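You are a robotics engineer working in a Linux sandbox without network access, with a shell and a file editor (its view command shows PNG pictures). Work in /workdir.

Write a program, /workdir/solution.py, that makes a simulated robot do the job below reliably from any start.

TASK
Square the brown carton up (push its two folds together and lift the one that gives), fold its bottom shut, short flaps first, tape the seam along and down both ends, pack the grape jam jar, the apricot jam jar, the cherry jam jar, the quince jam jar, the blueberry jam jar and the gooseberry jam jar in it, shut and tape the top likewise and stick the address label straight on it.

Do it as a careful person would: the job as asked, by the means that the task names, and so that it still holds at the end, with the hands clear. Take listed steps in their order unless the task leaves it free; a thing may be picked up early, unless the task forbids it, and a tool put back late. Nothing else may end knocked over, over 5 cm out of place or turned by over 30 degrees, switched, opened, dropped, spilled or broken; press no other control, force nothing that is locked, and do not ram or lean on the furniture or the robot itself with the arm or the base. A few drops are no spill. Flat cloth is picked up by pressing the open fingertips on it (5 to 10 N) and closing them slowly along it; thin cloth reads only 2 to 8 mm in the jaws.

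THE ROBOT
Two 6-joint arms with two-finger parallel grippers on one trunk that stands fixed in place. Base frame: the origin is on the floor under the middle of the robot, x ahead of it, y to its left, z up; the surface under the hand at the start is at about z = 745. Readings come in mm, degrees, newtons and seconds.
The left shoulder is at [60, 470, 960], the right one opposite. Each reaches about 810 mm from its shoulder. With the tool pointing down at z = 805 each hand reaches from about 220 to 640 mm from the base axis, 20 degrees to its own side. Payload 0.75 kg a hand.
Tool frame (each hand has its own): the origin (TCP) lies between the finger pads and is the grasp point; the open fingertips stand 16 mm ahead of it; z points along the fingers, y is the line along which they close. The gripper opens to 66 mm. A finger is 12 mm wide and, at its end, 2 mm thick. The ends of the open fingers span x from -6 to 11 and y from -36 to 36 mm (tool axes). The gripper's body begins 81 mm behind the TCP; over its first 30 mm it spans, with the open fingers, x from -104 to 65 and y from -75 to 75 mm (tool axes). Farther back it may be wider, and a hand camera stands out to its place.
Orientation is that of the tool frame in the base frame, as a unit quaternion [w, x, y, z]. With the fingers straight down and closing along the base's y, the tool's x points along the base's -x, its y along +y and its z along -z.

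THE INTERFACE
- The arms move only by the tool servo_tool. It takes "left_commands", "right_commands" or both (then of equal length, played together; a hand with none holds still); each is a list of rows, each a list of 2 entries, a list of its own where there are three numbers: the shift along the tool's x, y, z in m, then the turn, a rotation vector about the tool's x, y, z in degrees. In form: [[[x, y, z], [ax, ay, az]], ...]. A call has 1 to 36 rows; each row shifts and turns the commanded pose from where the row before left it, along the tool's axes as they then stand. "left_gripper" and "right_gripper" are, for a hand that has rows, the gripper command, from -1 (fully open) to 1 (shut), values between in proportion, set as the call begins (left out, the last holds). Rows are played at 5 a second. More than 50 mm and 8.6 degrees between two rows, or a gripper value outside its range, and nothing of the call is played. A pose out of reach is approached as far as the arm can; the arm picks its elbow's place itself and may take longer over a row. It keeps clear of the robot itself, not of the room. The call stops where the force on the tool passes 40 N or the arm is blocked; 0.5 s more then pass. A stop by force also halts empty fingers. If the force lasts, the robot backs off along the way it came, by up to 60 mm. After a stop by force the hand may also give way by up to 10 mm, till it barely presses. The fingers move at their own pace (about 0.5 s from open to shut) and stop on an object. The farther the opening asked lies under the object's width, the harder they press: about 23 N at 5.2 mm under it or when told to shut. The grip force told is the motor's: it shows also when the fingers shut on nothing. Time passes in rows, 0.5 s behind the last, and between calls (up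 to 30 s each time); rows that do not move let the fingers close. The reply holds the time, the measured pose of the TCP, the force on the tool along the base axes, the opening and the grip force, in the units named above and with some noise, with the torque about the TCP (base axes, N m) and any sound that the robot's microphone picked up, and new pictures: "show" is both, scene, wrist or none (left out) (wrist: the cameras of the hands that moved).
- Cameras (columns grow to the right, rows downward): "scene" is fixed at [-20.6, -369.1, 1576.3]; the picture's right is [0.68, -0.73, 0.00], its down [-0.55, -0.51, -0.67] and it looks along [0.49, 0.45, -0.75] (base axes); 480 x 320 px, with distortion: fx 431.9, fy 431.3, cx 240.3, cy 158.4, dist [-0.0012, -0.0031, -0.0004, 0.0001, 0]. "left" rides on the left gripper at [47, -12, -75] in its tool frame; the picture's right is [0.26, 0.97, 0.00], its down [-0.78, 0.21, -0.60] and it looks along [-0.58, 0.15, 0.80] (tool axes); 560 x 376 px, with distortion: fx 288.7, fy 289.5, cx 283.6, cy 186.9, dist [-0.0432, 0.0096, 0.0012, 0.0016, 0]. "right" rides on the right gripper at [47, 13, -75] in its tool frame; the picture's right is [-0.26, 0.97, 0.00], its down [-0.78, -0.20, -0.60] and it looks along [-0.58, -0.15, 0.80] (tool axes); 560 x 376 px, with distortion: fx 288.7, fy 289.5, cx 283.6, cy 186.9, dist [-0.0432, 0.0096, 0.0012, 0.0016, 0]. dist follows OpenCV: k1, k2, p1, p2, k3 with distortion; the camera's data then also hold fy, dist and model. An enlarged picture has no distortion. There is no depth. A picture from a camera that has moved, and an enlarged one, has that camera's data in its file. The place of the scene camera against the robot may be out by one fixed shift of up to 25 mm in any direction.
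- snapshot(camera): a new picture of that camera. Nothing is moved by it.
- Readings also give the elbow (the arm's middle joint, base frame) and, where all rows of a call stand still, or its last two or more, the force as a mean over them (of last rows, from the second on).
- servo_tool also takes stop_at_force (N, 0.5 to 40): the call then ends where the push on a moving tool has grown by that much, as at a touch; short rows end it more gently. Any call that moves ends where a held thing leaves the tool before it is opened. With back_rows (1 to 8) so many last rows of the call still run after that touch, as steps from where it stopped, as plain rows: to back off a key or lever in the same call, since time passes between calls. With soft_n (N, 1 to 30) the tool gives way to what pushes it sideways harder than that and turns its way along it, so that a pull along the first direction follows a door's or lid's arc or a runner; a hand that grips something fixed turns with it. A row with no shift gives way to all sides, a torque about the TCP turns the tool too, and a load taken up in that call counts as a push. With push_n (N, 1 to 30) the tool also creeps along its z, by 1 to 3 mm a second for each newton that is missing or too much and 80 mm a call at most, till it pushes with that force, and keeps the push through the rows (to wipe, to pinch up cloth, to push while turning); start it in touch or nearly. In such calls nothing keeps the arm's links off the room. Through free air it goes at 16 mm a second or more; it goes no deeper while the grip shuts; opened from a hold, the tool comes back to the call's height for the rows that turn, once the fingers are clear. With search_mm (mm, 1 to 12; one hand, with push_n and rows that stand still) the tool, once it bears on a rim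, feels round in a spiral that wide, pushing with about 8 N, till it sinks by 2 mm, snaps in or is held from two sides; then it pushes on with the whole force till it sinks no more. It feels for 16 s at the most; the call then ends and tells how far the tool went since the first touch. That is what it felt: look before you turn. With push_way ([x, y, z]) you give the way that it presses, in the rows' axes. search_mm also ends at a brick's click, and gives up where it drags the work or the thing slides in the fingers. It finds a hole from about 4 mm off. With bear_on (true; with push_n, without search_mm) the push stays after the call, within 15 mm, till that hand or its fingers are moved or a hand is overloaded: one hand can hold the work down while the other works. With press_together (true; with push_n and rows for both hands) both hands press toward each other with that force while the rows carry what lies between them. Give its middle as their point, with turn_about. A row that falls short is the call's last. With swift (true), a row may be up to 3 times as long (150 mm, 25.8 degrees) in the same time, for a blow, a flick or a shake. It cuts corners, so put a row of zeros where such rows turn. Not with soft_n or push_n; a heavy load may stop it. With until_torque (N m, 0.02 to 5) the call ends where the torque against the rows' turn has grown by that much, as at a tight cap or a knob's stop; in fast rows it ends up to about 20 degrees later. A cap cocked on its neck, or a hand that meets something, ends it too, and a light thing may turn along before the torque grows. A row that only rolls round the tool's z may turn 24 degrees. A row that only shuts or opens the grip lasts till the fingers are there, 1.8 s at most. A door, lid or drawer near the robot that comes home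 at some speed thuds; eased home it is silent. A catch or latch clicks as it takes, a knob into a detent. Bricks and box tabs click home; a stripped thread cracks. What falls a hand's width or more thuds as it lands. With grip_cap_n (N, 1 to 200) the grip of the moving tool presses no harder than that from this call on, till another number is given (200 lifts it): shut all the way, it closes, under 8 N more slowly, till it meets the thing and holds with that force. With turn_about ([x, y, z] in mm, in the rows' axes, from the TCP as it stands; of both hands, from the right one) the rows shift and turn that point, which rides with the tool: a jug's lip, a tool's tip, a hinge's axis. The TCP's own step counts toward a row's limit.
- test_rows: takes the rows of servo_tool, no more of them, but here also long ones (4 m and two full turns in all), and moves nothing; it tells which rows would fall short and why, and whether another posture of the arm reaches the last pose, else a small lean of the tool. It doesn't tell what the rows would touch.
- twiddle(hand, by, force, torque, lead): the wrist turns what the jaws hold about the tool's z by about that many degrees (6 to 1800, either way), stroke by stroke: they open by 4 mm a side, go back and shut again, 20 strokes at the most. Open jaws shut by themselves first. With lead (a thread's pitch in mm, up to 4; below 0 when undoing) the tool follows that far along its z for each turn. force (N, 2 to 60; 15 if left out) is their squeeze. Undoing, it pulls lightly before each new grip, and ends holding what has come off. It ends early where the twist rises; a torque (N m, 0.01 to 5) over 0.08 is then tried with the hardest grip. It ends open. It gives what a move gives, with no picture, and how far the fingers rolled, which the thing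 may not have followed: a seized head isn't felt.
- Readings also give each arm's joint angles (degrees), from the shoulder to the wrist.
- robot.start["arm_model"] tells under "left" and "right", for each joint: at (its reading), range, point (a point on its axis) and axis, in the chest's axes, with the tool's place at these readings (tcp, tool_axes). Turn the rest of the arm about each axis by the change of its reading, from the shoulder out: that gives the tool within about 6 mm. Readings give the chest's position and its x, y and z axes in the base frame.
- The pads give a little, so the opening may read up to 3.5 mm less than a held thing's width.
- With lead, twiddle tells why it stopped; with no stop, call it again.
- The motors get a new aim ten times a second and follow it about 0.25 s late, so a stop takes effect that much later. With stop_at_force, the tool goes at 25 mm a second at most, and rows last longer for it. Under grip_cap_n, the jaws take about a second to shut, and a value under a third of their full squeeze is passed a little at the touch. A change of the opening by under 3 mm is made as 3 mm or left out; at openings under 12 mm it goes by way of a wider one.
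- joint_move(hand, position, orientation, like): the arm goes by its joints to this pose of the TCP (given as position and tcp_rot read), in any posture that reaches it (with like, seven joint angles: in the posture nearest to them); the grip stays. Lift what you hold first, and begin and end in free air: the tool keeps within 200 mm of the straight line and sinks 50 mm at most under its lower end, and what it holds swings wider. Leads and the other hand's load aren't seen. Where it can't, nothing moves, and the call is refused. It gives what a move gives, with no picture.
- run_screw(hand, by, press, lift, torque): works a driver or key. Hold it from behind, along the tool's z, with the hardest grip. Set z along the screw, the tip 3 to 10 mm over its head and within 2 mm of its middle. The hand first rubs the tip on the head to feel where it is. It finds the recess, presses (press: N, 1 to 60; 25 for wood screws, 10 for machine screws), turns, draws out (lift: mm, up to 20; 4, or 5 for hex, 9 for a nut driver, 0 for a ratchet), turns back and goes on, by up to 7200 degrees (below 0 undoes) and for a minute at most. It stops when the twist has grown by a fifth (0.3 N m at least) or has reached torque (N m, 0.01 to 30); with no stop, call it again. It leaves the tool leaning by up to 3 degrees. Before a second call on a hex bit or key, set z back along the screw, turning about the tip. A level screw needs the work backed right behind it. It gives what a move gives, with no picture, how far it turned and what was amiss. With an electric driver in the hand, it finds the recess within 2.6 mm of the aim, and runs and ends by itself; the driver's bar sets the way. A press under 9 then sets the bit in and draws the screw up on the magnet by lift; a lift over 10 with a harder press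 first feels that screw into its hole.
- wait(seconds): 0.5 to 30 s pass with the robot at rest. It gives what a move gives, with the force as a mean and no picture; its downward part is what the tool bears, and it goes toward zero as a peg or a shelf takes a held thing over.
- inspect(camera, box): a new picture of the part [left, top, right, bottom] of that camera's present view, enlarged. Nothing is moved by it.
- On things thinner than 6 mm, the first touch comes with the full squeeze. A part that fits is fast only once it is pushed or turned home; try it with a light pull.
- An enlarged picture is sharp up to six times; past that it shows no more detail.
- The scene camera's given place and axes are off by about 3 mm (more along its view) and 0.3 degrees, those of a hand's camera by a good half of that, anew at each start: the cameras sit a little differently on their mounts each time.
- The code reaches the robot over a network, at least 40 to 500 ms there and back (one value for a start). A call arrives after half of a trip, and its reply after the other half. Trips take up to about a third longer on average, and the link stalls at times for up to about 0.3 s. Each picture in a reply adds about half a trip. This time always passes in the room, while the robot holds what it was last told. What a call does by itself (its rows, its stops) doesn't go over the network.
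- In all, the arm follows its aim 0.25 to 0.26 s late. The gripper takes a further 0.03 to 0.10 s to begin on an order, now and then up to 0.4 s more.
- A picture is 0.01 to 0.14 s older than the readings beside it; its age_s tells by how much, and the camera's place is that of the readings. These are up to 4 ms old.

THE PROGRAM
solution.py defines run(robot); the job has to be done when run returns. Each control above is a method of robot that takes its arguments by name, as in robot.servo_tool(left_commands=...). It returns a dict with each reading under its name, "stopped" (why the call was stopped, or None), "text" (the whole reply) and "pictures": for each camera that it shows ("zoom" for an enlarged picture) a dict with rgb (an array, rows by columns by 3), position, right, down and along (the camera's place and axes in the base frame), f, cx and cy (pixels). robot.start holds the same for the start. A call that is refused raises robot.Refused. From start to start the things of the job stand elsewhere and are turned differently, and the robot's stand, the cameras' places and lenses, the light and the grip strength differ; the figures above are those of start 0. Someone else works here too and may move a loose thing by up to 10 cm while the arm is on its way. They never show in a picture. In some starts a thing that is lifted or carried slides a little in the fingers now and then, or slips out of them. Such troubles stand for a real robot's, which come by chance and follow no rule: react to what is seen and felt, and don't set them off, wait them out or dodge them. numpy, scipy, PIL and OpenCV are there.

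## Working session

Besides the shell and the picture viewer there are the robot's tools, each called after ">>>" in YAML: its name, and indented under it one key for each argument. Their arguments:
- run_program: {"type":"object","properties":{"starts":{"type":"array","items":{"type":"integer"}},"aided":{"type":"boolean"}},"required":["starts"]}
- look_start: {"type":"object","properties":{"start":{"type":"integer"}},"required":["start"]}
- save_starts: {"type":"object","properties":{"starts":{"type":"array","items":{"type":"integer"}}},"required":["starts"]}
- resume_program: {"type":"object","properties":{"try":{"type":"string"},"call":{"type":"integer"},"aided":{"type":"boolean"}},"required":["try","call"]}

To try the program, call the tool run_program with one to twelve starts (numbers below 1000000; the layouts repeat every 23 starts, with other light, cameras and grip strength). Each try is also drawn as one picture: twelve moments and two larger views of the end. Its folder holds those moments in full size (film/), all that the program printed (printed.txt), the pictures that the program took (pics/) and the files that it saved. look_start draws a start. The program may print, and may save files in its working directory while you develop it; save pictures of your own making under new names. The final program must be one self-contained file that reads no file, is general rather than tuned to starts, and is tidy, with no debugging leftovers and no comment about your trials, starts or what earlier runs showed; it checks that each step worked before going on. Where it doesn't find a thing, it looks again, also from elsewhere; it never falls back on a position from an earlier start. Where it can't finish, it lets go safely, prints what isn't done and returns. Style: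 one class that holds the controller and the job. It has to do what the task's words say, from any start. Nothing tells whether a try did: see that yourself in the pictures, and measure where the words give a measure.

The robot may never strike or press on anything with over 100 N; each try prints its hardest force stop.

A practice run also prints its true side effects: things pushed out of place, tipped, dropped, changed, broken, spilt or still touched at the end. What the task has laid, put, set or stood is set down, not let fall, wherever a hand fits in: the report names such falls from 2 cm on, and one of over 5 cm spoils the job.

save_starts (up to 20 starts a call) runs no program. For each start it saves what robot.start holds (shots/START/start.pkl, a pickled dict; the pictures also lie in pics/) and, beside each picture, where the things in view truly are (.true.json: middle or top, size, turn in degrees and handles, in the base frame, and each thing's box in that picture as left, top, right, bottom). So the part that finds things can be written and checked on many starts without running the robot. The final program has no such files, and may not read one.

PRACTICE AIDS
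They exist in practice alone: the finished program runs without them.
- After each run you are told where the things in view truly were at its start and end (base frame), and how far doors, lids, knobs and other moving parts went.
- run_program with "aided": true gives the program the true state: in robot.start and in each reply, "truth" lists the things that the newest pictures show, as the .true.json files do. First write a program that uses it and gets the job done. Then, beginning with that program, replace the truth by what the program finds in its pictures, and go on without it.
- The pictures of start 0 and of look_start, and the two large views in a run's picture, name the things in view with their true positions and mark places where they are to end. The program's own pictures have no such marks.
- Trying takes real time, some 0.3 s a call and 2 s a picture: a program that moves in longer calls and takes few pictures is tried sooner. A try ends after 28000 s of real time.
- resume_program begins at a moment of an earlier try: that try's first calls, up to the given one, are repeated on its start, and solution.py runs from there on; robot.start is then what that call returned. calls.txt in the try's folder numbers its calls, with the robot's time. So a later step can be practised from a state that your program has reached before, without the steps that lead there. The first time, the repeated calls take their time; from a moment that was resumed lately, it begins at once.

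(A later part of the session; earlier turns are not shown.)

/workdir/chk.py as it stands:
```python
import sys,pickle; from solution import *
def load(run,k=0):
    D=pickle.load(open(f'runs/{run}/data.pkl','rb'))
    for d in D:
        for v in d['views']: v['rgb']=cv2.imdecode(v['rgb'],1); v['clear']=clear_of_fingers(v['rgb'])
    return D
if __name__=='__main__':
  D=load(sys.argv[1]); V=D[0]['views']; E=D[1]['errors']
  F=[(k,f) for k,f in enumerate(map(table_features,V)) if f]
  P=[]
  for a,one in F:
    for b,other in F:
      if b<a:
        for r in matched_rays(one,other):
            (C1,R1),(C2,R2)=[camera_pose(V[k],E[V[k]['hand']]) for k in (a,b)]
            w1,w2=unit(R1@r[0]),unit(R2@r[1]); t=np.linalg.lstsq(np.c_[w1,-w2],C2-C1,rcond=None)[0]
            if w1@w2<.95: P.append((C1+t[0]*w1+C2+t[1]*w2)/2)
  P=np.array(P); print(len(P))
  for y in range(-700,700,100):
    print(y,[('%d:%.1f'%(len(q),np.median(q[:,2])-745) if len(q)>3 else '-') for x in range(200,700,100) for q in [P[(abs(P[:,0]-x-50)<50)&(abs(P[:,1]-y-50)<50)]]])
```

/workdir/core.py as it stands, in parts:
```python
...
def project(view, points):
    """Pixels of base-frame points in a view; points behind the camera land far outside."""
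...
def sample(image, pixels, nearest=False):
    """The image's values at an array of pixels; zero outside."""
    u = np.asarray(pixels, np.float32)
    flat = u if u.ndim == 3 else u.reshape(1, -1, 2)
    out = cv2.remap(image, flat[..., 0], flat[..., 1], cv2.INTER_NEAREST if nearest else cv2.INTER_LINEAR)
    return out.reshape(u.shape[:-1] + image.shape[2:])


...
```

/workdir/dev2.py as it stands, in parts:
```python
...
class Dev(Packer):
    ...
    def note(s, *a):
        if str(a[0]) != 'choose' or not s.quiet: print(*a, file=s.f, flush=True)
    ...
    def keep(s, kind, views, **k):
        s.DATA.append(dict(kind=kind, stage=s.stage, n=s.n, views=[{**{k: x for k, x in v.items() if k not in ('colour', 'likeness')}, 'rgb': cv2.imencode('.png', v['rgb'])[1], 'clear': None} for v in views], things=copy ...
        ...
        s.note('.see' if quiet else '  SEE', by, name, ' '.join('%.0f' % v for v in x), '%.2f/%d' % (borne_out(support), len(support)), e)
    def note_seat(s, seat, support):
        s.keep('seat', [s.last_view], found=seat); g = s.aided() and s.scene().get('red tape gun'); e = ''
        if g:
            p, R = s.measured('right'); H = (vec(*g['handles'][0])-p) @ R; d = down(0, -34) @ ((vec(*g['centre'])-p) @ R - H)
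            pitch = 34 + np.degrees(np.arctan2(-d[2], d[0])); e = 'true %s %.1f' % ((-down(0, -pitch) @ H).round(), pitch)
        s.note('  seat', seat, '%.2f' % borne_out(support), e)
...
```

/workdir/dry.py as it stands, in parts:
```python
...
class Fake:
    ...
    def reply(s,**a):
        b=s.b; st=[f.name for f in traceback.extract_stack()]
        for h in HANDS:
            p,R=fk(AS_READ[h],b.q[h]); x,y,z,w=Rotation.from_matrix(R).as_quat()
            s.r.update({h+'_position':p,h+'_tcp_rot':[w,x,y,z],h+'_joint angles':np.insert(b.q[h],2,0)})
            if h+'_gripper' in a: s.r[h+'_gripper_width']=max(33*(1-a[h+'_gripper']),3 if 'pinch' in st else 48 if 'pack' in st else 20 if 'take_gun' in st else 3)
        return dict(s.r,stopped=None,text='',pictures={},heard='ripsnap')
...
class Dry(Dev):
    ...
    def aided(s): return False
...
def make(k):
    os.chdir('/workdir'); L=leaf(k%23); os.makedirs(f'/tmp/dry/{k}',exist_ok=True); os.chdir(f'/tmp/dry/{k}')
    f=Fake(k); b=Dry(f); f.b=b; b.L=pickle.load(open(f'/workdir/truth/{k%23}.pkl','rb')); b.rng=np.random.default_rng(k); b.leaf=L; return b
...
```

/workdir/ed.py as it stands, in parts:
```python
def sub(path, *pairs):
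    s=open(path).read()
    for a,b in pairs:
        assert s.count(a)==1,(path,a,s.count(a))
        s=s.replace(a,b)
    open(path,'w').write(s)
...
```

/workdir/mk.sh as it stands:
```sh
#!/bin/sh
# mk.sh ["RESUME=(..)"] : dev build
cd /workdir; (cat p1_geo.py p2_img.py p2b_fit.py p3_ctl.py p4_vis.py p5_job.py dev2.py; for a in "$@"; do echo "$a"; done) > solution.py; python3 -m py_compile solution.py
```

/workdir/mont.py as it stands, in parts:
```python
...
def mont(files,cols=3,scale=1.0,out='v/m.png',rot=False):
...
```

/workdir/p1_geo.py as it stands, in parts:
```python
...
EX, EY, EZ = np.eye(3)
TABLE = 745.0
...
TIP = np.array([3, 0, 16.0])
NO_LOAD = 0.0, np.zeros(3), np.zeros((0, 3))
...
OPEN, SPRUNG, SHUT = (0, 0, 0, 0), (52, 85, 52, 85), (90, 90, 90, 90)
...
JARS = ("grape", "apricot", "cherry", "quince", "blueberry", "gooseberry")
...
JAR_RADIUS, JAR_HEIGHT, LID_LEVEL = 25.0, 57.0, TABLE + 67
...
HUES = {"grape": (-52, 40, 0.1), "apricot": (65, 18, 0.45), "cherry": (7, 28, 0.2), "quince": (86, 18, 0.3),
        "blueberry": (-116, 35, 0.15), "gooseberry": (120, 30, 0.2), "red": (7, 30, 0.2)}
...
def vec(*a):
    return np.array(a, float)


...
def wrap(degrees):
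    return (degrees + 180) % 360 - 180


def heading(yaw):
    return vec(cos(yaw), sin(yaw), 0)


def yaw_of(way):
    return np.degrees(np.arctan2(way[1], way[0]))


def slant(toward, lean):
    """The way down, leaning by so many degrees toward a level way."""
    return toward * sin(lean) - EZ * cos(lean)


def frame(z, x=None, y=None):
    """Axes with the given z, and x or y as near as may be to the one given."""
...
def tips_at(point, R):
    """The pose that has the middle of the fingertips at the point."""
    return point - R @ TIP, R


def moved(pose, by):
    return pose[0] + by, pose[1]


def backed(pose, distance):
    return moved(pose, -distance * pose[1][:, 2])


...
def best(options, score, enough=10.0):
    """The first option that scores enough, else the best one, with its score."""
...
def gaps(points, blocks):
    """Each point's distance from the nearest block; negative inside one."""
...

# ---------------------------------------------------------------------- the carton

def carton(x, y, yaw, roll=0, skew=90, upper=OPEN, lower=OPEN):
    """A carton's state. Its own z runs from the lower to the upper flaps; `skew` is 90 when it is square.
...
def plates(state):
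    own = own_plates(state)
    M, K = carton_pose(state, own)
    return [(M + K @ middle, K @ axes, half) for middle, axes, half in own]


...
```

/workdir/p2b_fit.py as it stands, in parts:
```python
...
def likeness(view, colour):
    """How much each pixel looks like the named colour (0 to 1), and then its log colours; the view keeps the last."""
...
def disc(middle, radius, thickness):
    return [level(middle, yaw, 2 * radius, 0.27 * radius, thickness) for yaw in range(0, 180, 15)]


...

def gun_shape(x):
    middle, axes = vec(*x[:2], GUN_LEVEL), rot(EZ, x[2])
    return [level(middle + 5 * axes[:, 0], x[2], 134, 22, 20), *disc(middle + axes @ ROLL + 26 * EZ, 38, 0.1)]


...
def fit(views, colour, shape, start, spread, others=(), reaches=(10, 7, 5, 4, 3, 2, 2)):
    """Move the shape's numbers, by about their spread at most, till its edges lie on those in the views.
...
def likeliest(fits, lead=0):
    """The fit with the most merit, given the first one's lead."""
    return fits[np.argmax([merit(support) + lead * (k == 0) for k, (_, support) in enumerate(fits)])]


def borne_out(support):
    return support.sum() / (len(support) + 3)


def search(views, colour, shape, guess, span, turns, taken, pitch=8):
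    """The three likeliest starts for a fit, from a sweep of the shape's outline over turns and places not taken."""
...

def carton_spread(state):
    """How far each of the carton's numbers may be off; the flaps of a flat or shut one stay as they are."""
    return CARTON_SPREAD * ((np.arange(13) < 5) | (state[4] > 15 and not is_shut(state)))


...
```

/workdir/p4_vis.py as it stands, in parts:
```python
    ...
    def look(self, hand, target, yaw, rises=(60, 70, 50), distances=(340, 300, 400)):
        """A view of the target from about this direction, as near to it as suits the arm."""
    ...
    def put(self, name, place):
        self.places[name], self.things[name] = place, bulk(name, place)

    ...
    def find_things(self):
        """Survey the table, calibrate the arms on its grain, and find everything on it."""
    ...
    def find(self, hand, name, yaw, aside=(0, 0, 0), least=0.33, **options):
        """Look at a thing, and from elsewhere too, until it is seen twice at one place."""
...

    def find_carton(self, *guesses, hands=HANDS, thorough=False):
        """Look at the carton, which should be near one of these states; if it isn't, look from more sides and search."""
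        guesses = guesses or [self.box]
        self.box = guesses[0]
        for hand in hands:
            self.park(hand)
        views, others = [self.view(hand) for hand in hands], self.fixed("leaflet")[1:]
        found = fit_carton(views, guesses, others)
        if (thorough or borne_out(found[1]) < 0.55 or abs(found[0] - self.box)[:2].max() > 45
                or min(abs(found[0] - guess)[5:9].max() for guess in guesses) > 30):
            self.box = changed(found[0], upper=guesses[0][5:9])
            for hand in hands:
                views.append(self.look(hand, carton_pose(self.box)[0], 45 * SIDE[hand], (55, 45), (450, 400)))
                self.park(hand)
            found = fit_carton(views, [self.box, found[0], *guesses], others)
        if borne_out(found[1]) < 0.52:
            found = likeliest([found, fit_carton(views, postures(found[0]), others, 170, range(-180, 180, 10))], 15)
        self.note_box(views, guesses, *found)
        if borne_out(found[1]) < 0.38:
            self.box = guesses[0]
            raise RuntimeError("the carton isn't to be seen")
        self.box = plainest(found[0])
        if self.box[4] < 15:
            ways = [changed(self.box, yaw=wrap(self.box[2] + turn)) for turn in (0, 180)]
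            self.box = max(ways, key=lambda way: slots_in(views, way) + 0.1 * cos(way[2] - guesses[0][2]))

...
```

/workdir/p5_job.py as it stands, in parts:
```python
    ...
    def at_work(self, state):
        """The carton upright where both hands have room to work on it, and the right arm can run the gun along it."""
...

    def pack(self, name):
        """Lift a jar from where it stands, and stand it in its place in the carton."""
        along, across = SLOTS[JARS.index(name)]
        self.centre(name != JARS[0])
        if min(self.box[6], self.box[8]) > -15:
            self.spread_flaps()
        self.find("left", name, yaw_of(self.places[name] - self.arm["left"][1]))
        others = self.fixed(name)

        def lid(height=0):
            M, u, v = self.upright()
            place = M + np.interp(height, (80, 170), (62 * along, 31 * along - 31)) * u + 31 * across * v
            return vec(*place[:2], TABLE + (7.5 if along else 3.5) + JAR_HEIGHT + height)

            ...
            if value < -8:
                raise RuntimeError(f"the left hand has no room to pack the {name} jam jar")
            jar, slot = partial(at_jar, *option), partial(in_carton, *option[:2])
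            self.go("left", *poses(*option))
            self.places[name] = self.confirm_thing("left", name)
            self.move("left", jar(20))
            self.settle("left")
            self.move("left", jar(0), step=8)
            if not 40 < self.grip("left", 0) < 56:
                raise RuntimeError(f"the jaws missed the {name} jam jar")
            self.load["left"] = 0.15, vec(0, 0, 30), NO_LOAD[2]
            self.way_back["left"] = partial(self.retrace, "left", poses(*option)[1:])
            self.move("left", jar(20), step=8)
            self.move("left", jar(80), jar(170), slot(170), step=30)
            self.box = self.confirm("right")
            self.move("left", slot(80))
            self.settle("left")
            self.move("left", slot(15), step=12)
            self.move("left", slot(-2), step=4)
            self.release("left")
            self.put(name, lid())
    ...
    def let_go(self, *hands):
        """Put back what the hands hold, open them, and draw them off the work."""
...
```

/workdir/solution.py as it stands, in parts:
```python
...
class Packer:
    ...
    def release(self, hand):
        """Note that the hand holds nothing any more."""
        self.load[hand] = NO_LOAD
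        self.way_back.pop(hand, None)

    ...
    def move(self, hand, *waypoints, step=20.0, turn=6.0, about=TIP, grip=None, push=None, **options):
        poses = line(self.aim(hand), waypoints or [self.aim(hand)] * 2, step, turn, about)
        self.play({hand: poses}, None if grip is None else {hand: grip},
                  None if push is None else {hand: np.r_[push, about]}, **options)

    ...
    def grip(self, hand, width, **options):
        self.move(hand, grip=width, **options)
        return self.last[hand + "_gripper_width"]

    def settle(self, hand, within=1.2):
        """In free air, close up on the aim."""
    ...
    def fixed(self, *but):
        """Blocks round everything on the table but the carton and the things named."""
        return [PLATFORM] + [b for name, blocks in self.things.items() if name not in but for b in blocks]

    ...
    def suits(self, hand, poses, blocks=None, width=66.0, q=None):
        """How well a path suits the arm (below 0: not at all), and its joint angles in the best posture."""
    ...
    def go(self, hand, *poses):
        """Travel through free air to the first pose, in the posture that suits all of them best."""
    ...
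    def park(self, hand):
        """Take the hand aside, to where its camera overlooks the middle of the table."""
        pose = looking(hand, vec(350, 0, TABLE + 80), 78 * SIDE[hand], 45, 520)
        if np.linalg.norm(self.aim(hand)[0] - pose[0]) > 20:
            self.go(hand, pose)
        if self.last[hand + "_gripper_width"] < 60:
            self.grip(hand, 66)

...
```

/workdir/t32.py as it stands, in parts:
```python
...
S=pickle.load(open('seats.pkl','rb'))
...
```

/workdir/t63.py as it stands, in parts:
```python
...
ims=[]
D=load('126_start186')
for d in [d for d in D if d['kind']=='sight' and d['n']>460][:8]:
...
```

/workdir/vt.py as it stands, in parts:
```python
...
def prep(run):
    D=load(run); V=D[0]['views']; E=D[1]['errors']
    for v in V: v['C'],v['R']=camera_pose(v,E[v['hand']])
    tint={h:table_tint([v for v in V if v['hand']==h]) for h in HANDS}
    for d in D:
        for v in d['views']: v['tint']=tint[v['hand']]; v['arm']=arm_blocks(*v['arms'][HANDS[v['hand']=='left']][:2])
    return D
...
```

View /workdir/v/m.png

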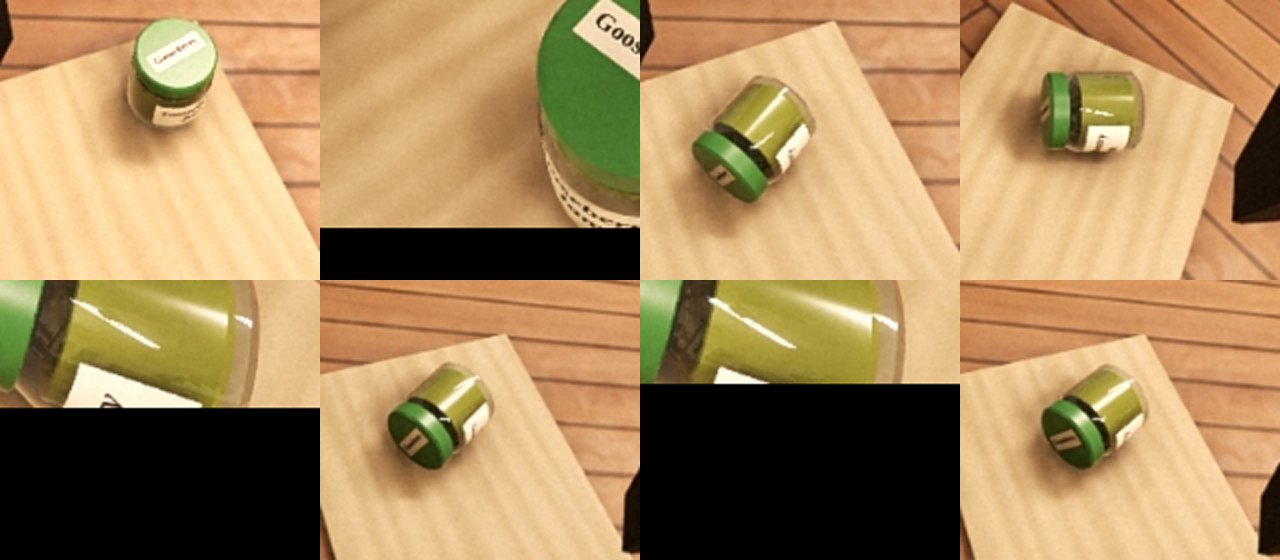

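```bash
cd /workdir && grep -h -E "^\.[0-9]+ p .*held thing left" runs/1[012]*/log.txt | sed -E 's/e\[[^]]*\] F\[[^]]*\]//; s/STOP stopped in//; s/: the held.*//' | sort -k3 | cut -c1-90; cat > t64.py <<'EOF'
from vt import *
out={n:[] for n in JARS}; ims=[]
for k in (184,185,190,192,194,199,200,206):
    D=prep(f'126_start{k}'); seen=set(); row=[]
    for d in D:
        if d['kind']=='sight' and d['by']=='find' and d['name'] in JARS and d['name'] not in seen:
            n=d['name']; seen.add(n); v=d['views'][0]; P=d['found']; az=yaw_of(v['C']-P)+np.arange(-60,61,10)
            col=likeness(v,n); o=[]
            for r,z in ((17,0),(25,-5),(24,-28),(24,-42)):
                c=sample(col,project(v,P+r*np.array([heading(a) for a in az])+z*EZ)); c=c[np.argsort(c[:,1])[:7]]; o.append(np.median(c,0))
            out[n].append(o)
            c=project(v,P-25*EZ).astype(int); ims.append(cv2.resize(cv2.copyMakeBorder(v['rgb'][...,::-1],300,300,300,300,0)[c[1]+300-38:c[1]+300+38,c[0]+300-35:c[0]+300+35][::-1,::-1],None,fx=1.5,fy=1.5,interpolation=cv2.INTER_CUBIC))
for n in JARS:
    A=np.array(out[n]); print(n,HUES[n])
    for i,w in enumerate(('top','side','jam hi','jam lo')):
        a=A[:,i]; print('  ',w,'L',a[:,0].round(1),'light',a[:,1].round(1),'hue',np.degrees(np.arctan2(a[:,3],a[:,2])).round().astype(int),'dep',np.hypot(a[:,2],a[:,3]).round(1)) if i in(1,3) else 0
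mont(ims,12,1,'v/m.png')
EOF
python3 t64.py
```

```text
.959 p glide:1036 |r [374 -475 877]  w0  row 8 (right hand)
.485 p pack:1496 |l [386 222 836]  w0  row 6 (left hand)
.482 p pack:1497 |l [430 353 957]  w0  row 5 (left hand)
.606 p pack:2005 |l [322 280 950]  w0  row 4 (left hand)
.513 p pack:2088 |l [480 411 835]  w0  row 6 (left hand)
.513 p pack:2089 |l [445 362 926]  w0  row 5 (left hand)
.470 p pack:2089 |l [515 335 926]  w0  row 5 (left hand)
.586 p pack:2132 |l [342 411 972]  w0  row 5 (left hand)
.556 p pack:2138 |l [362 253 833]  w0  row 6 (left hand)
.539 p pack:2139 |l [424 460 918]  w0  row 4 (left hand)
.403 p pack:2176 |l [450 345 955]  w0  row 6 (left hand)
.471 p pack:2176 |l [578 346 942]  w0  row 5 (left hand)
.152 p square_up:1572 |l [447 77 888]  w27 |r [475 -144 889] e[17.2 58.4 0.6] F[-2 -2 0] w
.229 p square_up:1598 |l [297 198 889]  w19 |r [405 -100 889] e[3.4 -3.8 0.8] F[2 0 1] w20
.282 p square_up:1598 |l [348 164 888]  w13 |r [405 -171 889] e[3.7 -2.3 0.6] F[0 0 0] w13
.267 p square_up:1598 |l [351 237 887]  w13 |r [400 -98 888] e[2.6 -2.7 -0.7] F[0 -2 0] w1
.145 p square_up:1598 |l [359 201 889]  w14 |r [373 -134 888] e[1.1 -2.8 -0.3] F[0 0 0] w1
.117 p square_up:1598 |l [372 145 890]  w18 |r [375 -175 888] e[2.5 -3.8 -0.1] F[-1 0 0] w
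.121 p square_up:1598 |l [380 194 889]  w21 |r [364 -123 888] e[1.7 -1.7 -0.7] F[1 -1 -2] 
.143 p square_up:1599 |l [350 201 890]  w13 |r [378 -132 889] e[2.7 -10.1 0.6] F[0 -2 1] w
.122 p square_up:1599 |l [355 185 889]  w19 |r [360 -114 889] e[1.5 -12.3 0.1] F[0 0 0] w2
.120 p square_up:1605 |l [376 200 889]  w14 |r [381 -126 889] e[1 -50.6 0.8] F[0 1 1] w14 
.921 p stick_label:2189 |r [375 -243 846]  w0  row 6 (right hand)
.946 p stick_label:2189 |r [397 -269 922]  w0  row 24 (right hand)
.272 p take_gun:1286 |r [319 -430 886]  w0  row 5 (right hand)
.1005 p take_gun:1871 |r [349 -444 856]  w0  row 8 (right hand)
.586 p take_gun:1898 |r [345 -473 852]  w0  row 7 (right hand)
grape (-52, 40, 0.1)
   side L [1.  0.5 0.8 0.9 0.7 0.3 0.1 1. ] light [4.  3.7 4.3 3.9 3.7 3.4 3.6 4.5] hue [-38 -30 -26 -39 -44 -38 -16 -32] dep [0.7 0.7 0.7 0.8 0.8 0.8 0.8 0.6]
   jam lo L [0. 0. 0. 0. 0. 0. 0. 0.] light [4.7 4.1 4.4 4.3 4.8 4.  4.  4.5] hue [61 57 52 54 60 60 59 52] dep [0.4 0.5 0.6 0.5 0.3 0.4 0.8 0.6]
apricot (65, 18, 0.45)
   side L [0.9 0.7 0.7 0.8 0.8 0.8 0.9 0.8] light [4.5 4.6 4.9 4.4 4.5 4.3 4.3 4.5] hue [54 55 54 55 56 55 56 54] dep [1.3 1.5 1.3 1.4 1.4 1.3 1.7 1.5]
   jam lo L [0.2 0.5 0.4 0.5 0.  0.6 1.  0.4] light [4.8 4.6 4.9 4.6 4.8 4.4 4.2 4.8] hue [56 52 51 52 60 55 56 51] dep [0.5 0.7 0.8 0.6 0.3 0.6 1.  0.7]
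cherry (7, 28, 0.2)
   side L [0.9 0.7 0.6 0.9 0.9 0.5 0.4 0.9] light [4.2 3.9 4.2 3.9 4.  3.6 3.7 4.3] hue [22 25 26 21 22 19 27 20] dep [1.2 1.4 1.3 1.4 1.2 1.4 1.6 1.4]
   jam lo L [0. 0. 0. 0. 0. 0. 0. 0.] light [5.  4.2 4.6 4.4 4.8 4.1 4.  4.7] hue [70 53 52 54 59 57 58 52] dep [0.3 0.6 0.6 0.5 0.3 0.4 0.8 0.6]
quince (86, 18, 0.3)
   side L [1.  0.8 0.6 0.8 0.9 0.9 0.8 0.7] light [5.  4.7 5.1 5.  4.9 4.6 4.5 5. ] hue [79 74 74 76 76 76 75 75] dep [1.1 1.4 1.3 1.1 1.  1.2 1.7 1.3]
   jam lo L [0. 0. 0. 0. 0. 0. 0. 0.] light [5.  4.6 4.9 4.7 4.9 4.4 4.3 4.9] hue [66 60 58 61 63 65 64 57] dep [0.4 0.7 0.8 0.7 0.3 0.6 1.  0.7]
blueberry (-116, 35, 0.15)
   side L [1.  0.5 0.8 0.5 0.8 0.6 0.4 0.8] light [4.2 3.6 4.3 3.7 3.8 3.6 3.9 4.2] hue [-113 -100  -97  -93 -109 -115 -112  -96] dep [0.4 0.3 0.3 0.4 0.5 0.6 0.2 0.3]
   jam lo L [0. 0. 0. 0. 0. 0. 0. 0.] light [4.8 4.1 4.5 4.4 5.  4.  3.9 4.5] hue [68 59 53 57 64 61 61 54] dep [0.3 0.5 0.6 0.4 0.3 0.4 0.7 0.5]
gooseberry (120, 30, 0.2)
   side L [1.  0.5 0.2 0.8 1.  0.8 0.9 1. ] light [4.5 3.8 4.4 4.2 4.2 3.8 4.  4.5] hue [118  99  92 101 111 109 105 107] dep [0.7 1.1 1.  0.9 0.9 1.  1.1 0.7]
   jam lo L [0. 0. 0. 0. 0. 0. 0. 0.] light [5.  4.4 4.8 4.5 4.9 4.2 4.  4.8] hue [70 68 65 72 69 78 71 63] dep [0.3 0.6 0.7 0.6 0.3 0.6 0.9 0.6]
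```

View /workdir/v/m.png

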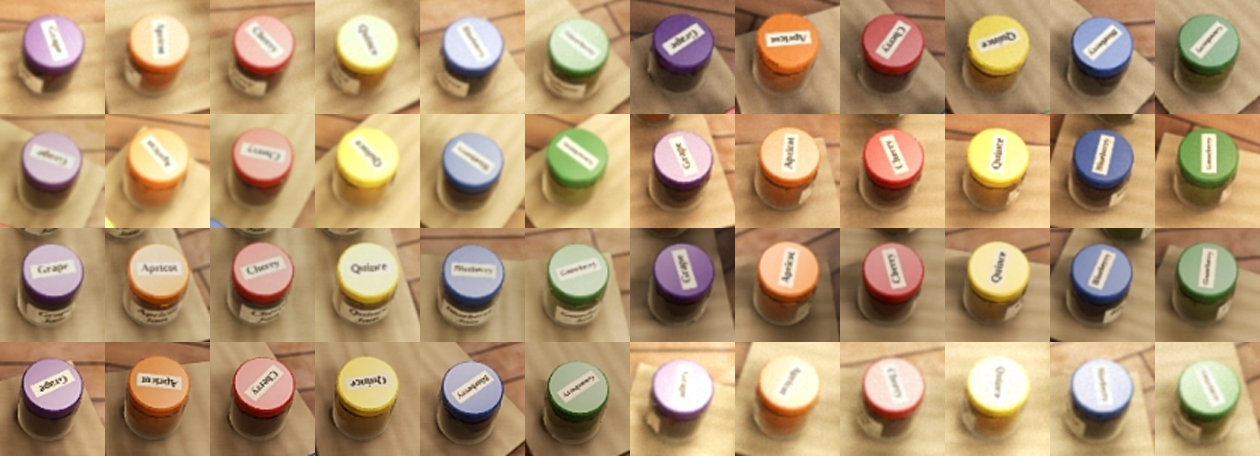

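```bash
cd /workdir && python3 - <<'EOF'
from ed import *
sub('p1_geo.py',('''# ---------------------------------------------------------------------- the carton

def carton(''','''# ---------------------------------------------------------------------- the jars

def jar_axis(x):
    """The way from a jar's foot to its lid. Its state is its lid's x and y, its yaw, its lid's z, and its tilt."""
    return -slant(-heading(x[2]), x[4])


def jar_middle(x):
    return x[[0, 1, 3]] - (JAR_HEIGHT / 2 - 5) * jar_axis(x)


def across_jar(middle, yaw, lean, roll):
    """The jaws on both sides of a jar's middle, leaning toward the yaw's way."""
    R = frame(slant(heading(yaw), lean), y=roll * heading(yaw + 90))
    return tips_at(middle + TIP[2] * R[:, 2], R)


# ---------------------------------------------------------------------- the carton

def carton('''))
sub('p2b_fit.py',('''def gun_shape(x):''','''def jar_part(x, start=-5, end=5):
    """A slice of a jar in any posture, measured along its axis from the middle of the lid."""
    axes = frame(jar_axis(x), y=heading(x[2] + 90))
    return [(x[[0, 1, 3]] + axes @ middle, axes @ turned, half)
            for middle, turned, half in disc((start + end) / 2 * EZ, JAR_RADIUS - 1, end - start)]


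def gun_shape(x):'''),
('''def carton_spread(state):''','''def locate_jar(views, name, guess, span, taken):
    """The best fit of a jar's lid, with the jar upright, on its side or upside down; its body hides part of the lid."""
    fits = []
    for tilt, height, turns in ((0, 57, (0,)), (180, 10, (0,)), (90, 30, range(0, 180, 20))):
        lying = tilt == 90
        for x in search(views, name, jar_part, vec(*guess[:2], 0, TABLE + height, tilt), span, turns, taken):
            for start in [x, x + vec(0, 0, 180, 0, 0)][:1 + lying]:
                fits.append(fit(views, name, jar_part, start, (10, 10, 12 * lying, 5, 0), jar_part(start, -50, -10)))
    return likeliest(fits)


def carton_spread(state):'''))
sub('p4_vis.py',('''    def find_carton(self''','''    def find_jar(self, name):
        """Look from several sides at a jar that may have fallen, until its state is found twice alike."""
        state, views = vec(*self.places[name][:2], 0, TABLE, 0), []
        taken = [self.places[other] for other in JARS if other != name]
        for turn, distance in ((0, 400), (60, 300), (-60, 300), (100, 280), (-100, 280), (0, 260)):
            target = vec(*state[:2], TABLE + 30)
            yaw = yaw_of(target - self.arm["left"][1]) + turn
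            views.append(self.look("left", target, yaw, (48, 58, 68), (distance, distance + 50)))
            before, (state, support) = state, locate_jar(views[-4:], name, state, 200, taken)
            self.note_jar(name, views, state, support)
            if borne_out(support) < 0.33:
                state = before
            elif len(views) > 2 and np.linalg.norm(jar_middle(state) - jar_middle(before)) < 7 and state[4] == before[4]:
                self.put(name, jar_middle(state) + JAR_HEIGHT / 2 * EZ)
                return state
        raise RuntimeError(f"the {name} jam jar isn't to be seen")

    def find_carton(self'''))
sub('p5_job.py',('''    def pack(self, name):''','''    def spare_places(self, name):
        """Level places on the jars' board and beside it, where this jar would be clear of everything; the roomiest first."""
        (x, y, yaw), blocks = self.places["board"], self.fixed(name, "board") + plates(self.box)
        places = [vec(x, y, TABLE + 10 * (abs(across) < 90)) + along * heading(yaw) + across * heading(yaw + 90)
                  for along in (0, -45, 45, -90, 90) for across in (0, -45, 45, -145, 145)]
        room = gaps(np.array(places) + 30 * EZ, blocks)
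        return [places[k] for k in np.argsort(-room.clip(0, 80), kind="stable") if room[k] > 45 and places[k][1] < 540]

    def turn_jar(self, name, middle, yaws, last):
        """Take a jar leaning toward one of the yaws, and set it down with that side under it.

        If the arm has no room for that, the jar is only moved to where it has.
        """
        blocks, places = self.fixed(name) + plates(self.box), self.spare_places(name)[:8]

        def poses(yaw, lean, roll, turn, place, swing):
            rest = JAR_HEIGHT / 2 if last and turn else JAR_RADIUS
            take, leave = across_jar(middle, yaw, lean, roll), across_jar(place + (rest - 2) * EZ, yaw + swing, lean - turn, roll)
            return [backed(take, 70), take, moved(take, 85 * EZ), moved(leave, 85 * EZ), leave, backed(leave, 70)]

        def score(option):
            (yaw, _, roll, turn, place, swing), value = option, self.suits("left", poses(*option), blocks)[0]
            if value > -5 and not (last and turn):
                value = min(value, self.suits("left", [across_jar(place + 25 * EZ, yaw + swing, 45, roll)], blocks)[0])
            return value

        for turn, leans in ((90, (45, 35, 55)), (0, (0, 20, -20, -45)))[:1 + last]:
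            takes = [take for take in product(yaws, leans, (1, -1))
                     if self.suits("left", [backed(across_jar(middle, *take), 70), across_jar(middle, *take)], blocks)[0] > -3]
            option, value = best([(*take, turn, place, swing) for place in places
                                  for swing in (0, 45, -45, 90, -90, 135, -135) for take in takes[:6]], score, 4)
            if value > -5:
                break
        else:
            raise RuntimeError(f"the left hand has no room to stand the {name} jam jar up")
        self.note("QUARTER", option, round(value))
        way = poses(*option)
        self.go("left", *way)
        self.move("left", backed(way[1], 40))
        self.settle("left")
        self.move("left", way[1], step=8)
        self.grip_jar(name, way[1:-1])
        self.move("left", *way[2:4], moved(way[4], 15 * EZ))
        self.move("left", way[4], step=4)
        self.release("left")
        self.put(name, option[4] + JAR_HEIGHT * EZ)
        self.grip("left", 66)
        self.move("left", way[5], step=12)
        return option

    def grip_jar(self, name, way):
        if not 40 < self.grip("left", 0) < 56:
            raise RuntimeError(f"the jaws missed the {name} jam jar")
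        self.load["left"] = 0.15, vec(0, 0, 30), NO_LOAD[2]
        self.way_back["left"] = partial(self.retrace, "left", way)

    def stand_jar(self, name):
        """Find a jar that may have fallen, and stand it upright, a quarter turn at a time."""
        for _ in range(5):
            state = self.find_jar(name)
            if state[4] == 0:
                return
            self.turn_jar(name, jar_middle(state), [state[2] + 180] if state[4] == 90 else range(0, 360, 30), state[4] == 90)
        raise RuntimeError(f"the {name} jam jar won't stand")

    def pack(self, name):'''),
('''            if not 40 < self.grip("left", 0) < 56:
                raise RuntimeError(f"the jaws missed the {name} jam jar")
            self.load["left"] = 0.15, vec(0, 0, 30), NO_LOAD[2]
            self.way_back["left"] = partial(self.retrace, "left", poses(*option)[1:])
''','''            self.grip_jar(name, poses(*option)[1:])
'''))
sub('dev2.py',('''    def note_seat(s''','''    def note_jar(s, name, views, x, support):
        t = s.fresh.get(name) if s.aided() else None
        s.keep('jar', views[-1:], name=name, found=x, true=t, k=len(views), places=dict(s.places))
        s.note('  JAR', name, len(views), jar_middle(x).round(), 'yaw %.0f tilt %.0f' % (x[2], x[4]), '%.2f/%d' % (borne_out(support), len(support)), *(('err', (jar_middle(x)-t['centre']).round(), 'true tilt', t['tilt'], t['yaw']) if t else ()))
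    def note_seat(s'''))
EOF
cat > pr_j.py <<'EOF'

class JarTest(Dev):
    def steps(s):
        def one(name, twice, rng):
            s.stage = name; s.note('==', name, twice)
            s.find('left', name, yaw_of(s.places[name] - s.arm['left'][1]))
            o = s.turn_jar(name, s.places[name] - JAR_HEIGHT/2*EZ, rng.permutation(12)*30+rng.uniform(0, 30), False)
            if twice: o = s.turn_jar(name, o[4] + 25*EZ, [o[0]+o[5]], True)
            s.note('  MEANT', o[4].round(), 'yaw', round(wrap(o[0]+o[5])), 'tilt', 180 if twice else 90)
        def safe(*a):
            try: one(*a)
            except RuntimeError as e: s.note('NO TOPPLE', e); s.let_go()
        rng = np.random.default_rng(int(s.robot.start['left_position'][0]*10)); out = [('find', s.find_things)]; k0 = rng.integers(2)
        for k, name in enumerate(JARS): out += [('topple', partial(safe, name, (k+k0) % 2, rng)), ('stand', partial(s.stand_jar, name))]
        return out
    def recover(s): s.let_go()
Dev = JarTest
MAXTROUBLE = 10
EOF
./mk.sh && cat pr_j.py >> solution.py && cat > t65.py <<'EOF'
from vt import *
D=prep('126_start186'); S=[d for d in D if d['kind']=='sight' and d['n'] in (482,484,496)]
for V in ([0],[0,1],[0,1,2]):
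    t=time.time(); x,s=locate_jar([S[k]['views'][0] for k in V],'gooseberry',vec(589,343,0),200,[]); print(x,jar_middle(x),borne_out(s),len(s),time.time()-t)
import dry
for k in (0,2,5,9):
    s=dry.make(k); s.find_things(); s.box=s.at_work(carton(0,0,0,upper=(0,-25,0,-25),lower=SHUT)); 
    for name in ('grape','gooseberry'):
        if name!='grape':
            for n in JARS[:5]: s.things.pop(n)
        home=s.places[name].copy(); o=[]
        for yaw in list(range(0,360,45))+[None]:
            t=time.time()
            try: r=s.turn_jar(name,home-30*EZ,range(0,360,30) if yaw is None else [yaw],yaw is not None); o.append(f'{r[3]}({time.time()-t:.0f})')
            except RuntimeError as e: o.append(f'X({time.time()-t:.0f}){str(e)[9:22]}')
            s.put(name,home); s.release('left'); s.park('left')
        print(k,name,home.round(),*o,flush=True)
EOF
python3 t65.py
```

```text
[533.2 384.5 139.2 774.5  90. ] [551.  369.1 774.5] 0.6473944173743119 38 0.2608757019042969
[536.1 389.2 141.2 773.9  90. ] [554.5 374.4 773.9] 0.7524808467330468 80 0.41428065299987793
[534.8 388.5 137.9 775.7  90. ] [552.2 372.7 775.7] 0.7885664271512449 102 0.5385398864746094
0 grape [436. 412. 812.] X(1)missed the gr X(0)missed the gr X(1)missed the gr X(0)missed the gr X(1)missed the gr X(0)missed the gr X(0)missed the gr X(0)missed the gr X(4)missed the gr
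0 gooseberry [387. 221. 812.] X(0)missed the go X(0)missed the go X(1)missed the go X(0)missed the go X(0)missed the go X(0)missed the go X(0)missed the go X(0)missed the go X(5)missed the go
2 grape [390. 361. 812.] X(0)missed the gr X(0)missed the gr X(1)missed the gr X(0)missed the gr X(1)missed the gr X(0)missed the gr X(4)missed the gr X(0)missed the gr X(0)missed the gr
2 gooseberry [587. 341. 812.] X(0)missed the go X(0)missed the go X(1)missed the go X(0)missed the go X(0)missed the go X(0)missed the go X(0)missed the go X(0)missed the go X(0)missed the goTraceback (most recent call last):
  File "/workdir/t65.py", line 16, in <module>
    s.put(name,home); s.release('left'); s.park('left')
                                         ~~~~~~^^^^^^^^
  File "/workdir/solution.py", line 1244, in park
    self.go(hand, pose)
    ~~~~~~~^^^^^^^^^^^^
  File "/workdir/solution.py", line 1226, in go
    legs = self.route(hand, angles[0])
  File "/workdir/solution.py", line 1218, in route
    return self.route(hand, goal, wide - 12)
           ~~~~~~~~~~^^^^^^^^^^^^^^^^^^^^^^^
  File "/workdir/solution.py", line 1218, in route
    return self.route(hand, goal, wide - 12)
           ~~~~~~~~~~^^^^^^^^^^^^^^^^^^^^^^^
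  File "/workdir/solution.py", line 1219, in route
    raise RuntimeError(f"the {hand} arm finds no free way")
RuntimeError: the left arm finds no free way
```

```bash
cd /workdir && sed -i "s/48 if 'pack' in st/48 if 'grip_jar' in st/" dry.py && sed -i "s/s.put(name,home); s.release('left'); s.park('left')/s.release('left'); s.park('left'); s.put(name,home)/" t65.py && time python3 t65.py | tail -8
```

```text
0 grape [436. 412. 812.] 0(1) 0(0) 90(1) 0(0) 90(1) 90(0) 90(0) 0(0) 90(4)
0 gooseberry [387. 221. 812.] 90(0) 0(0) 90(1) 90(0) 90(0) 90(0) 90(0) 90(0) 90(5)
2 grape [390. 361. 812.] 90(0) 0(0) 90(1) 0(0) 90(1) 0(0) 90(3) 90(0) 90(0)
2 gooseberry [587. 341. 812.] 90(0) 90(0) 90(1) 0(0) 0(0) 0(0) 90(0) 90(0) 90(0)
5 grape [244. 237. 812.] 0(0) 0(0) 0(3) X(0)hand has no r 90(1) 0(0) 0(3) X(0)hand has no r 90(2)
5 gooseberry [439. 208. 812.] 90(0) 90(0) 90(0) 0(0) 90(1) 90(0) 90(0) 90(3) 90(0)
9 grape [404. 481. 812.] 0(0) 90(0) 0(0) 90(1) 0(0) 90(0) 90(0) 90(0) 90(4)
9 gooseberry [497. 307. 812.] 90(0) 90(0) 90(0) 0(0) 0(0) 90(0) 90(0) 90(0) 90(0)
real	0m50.075s
user	0m50.006s
sys	0m0.376s
```

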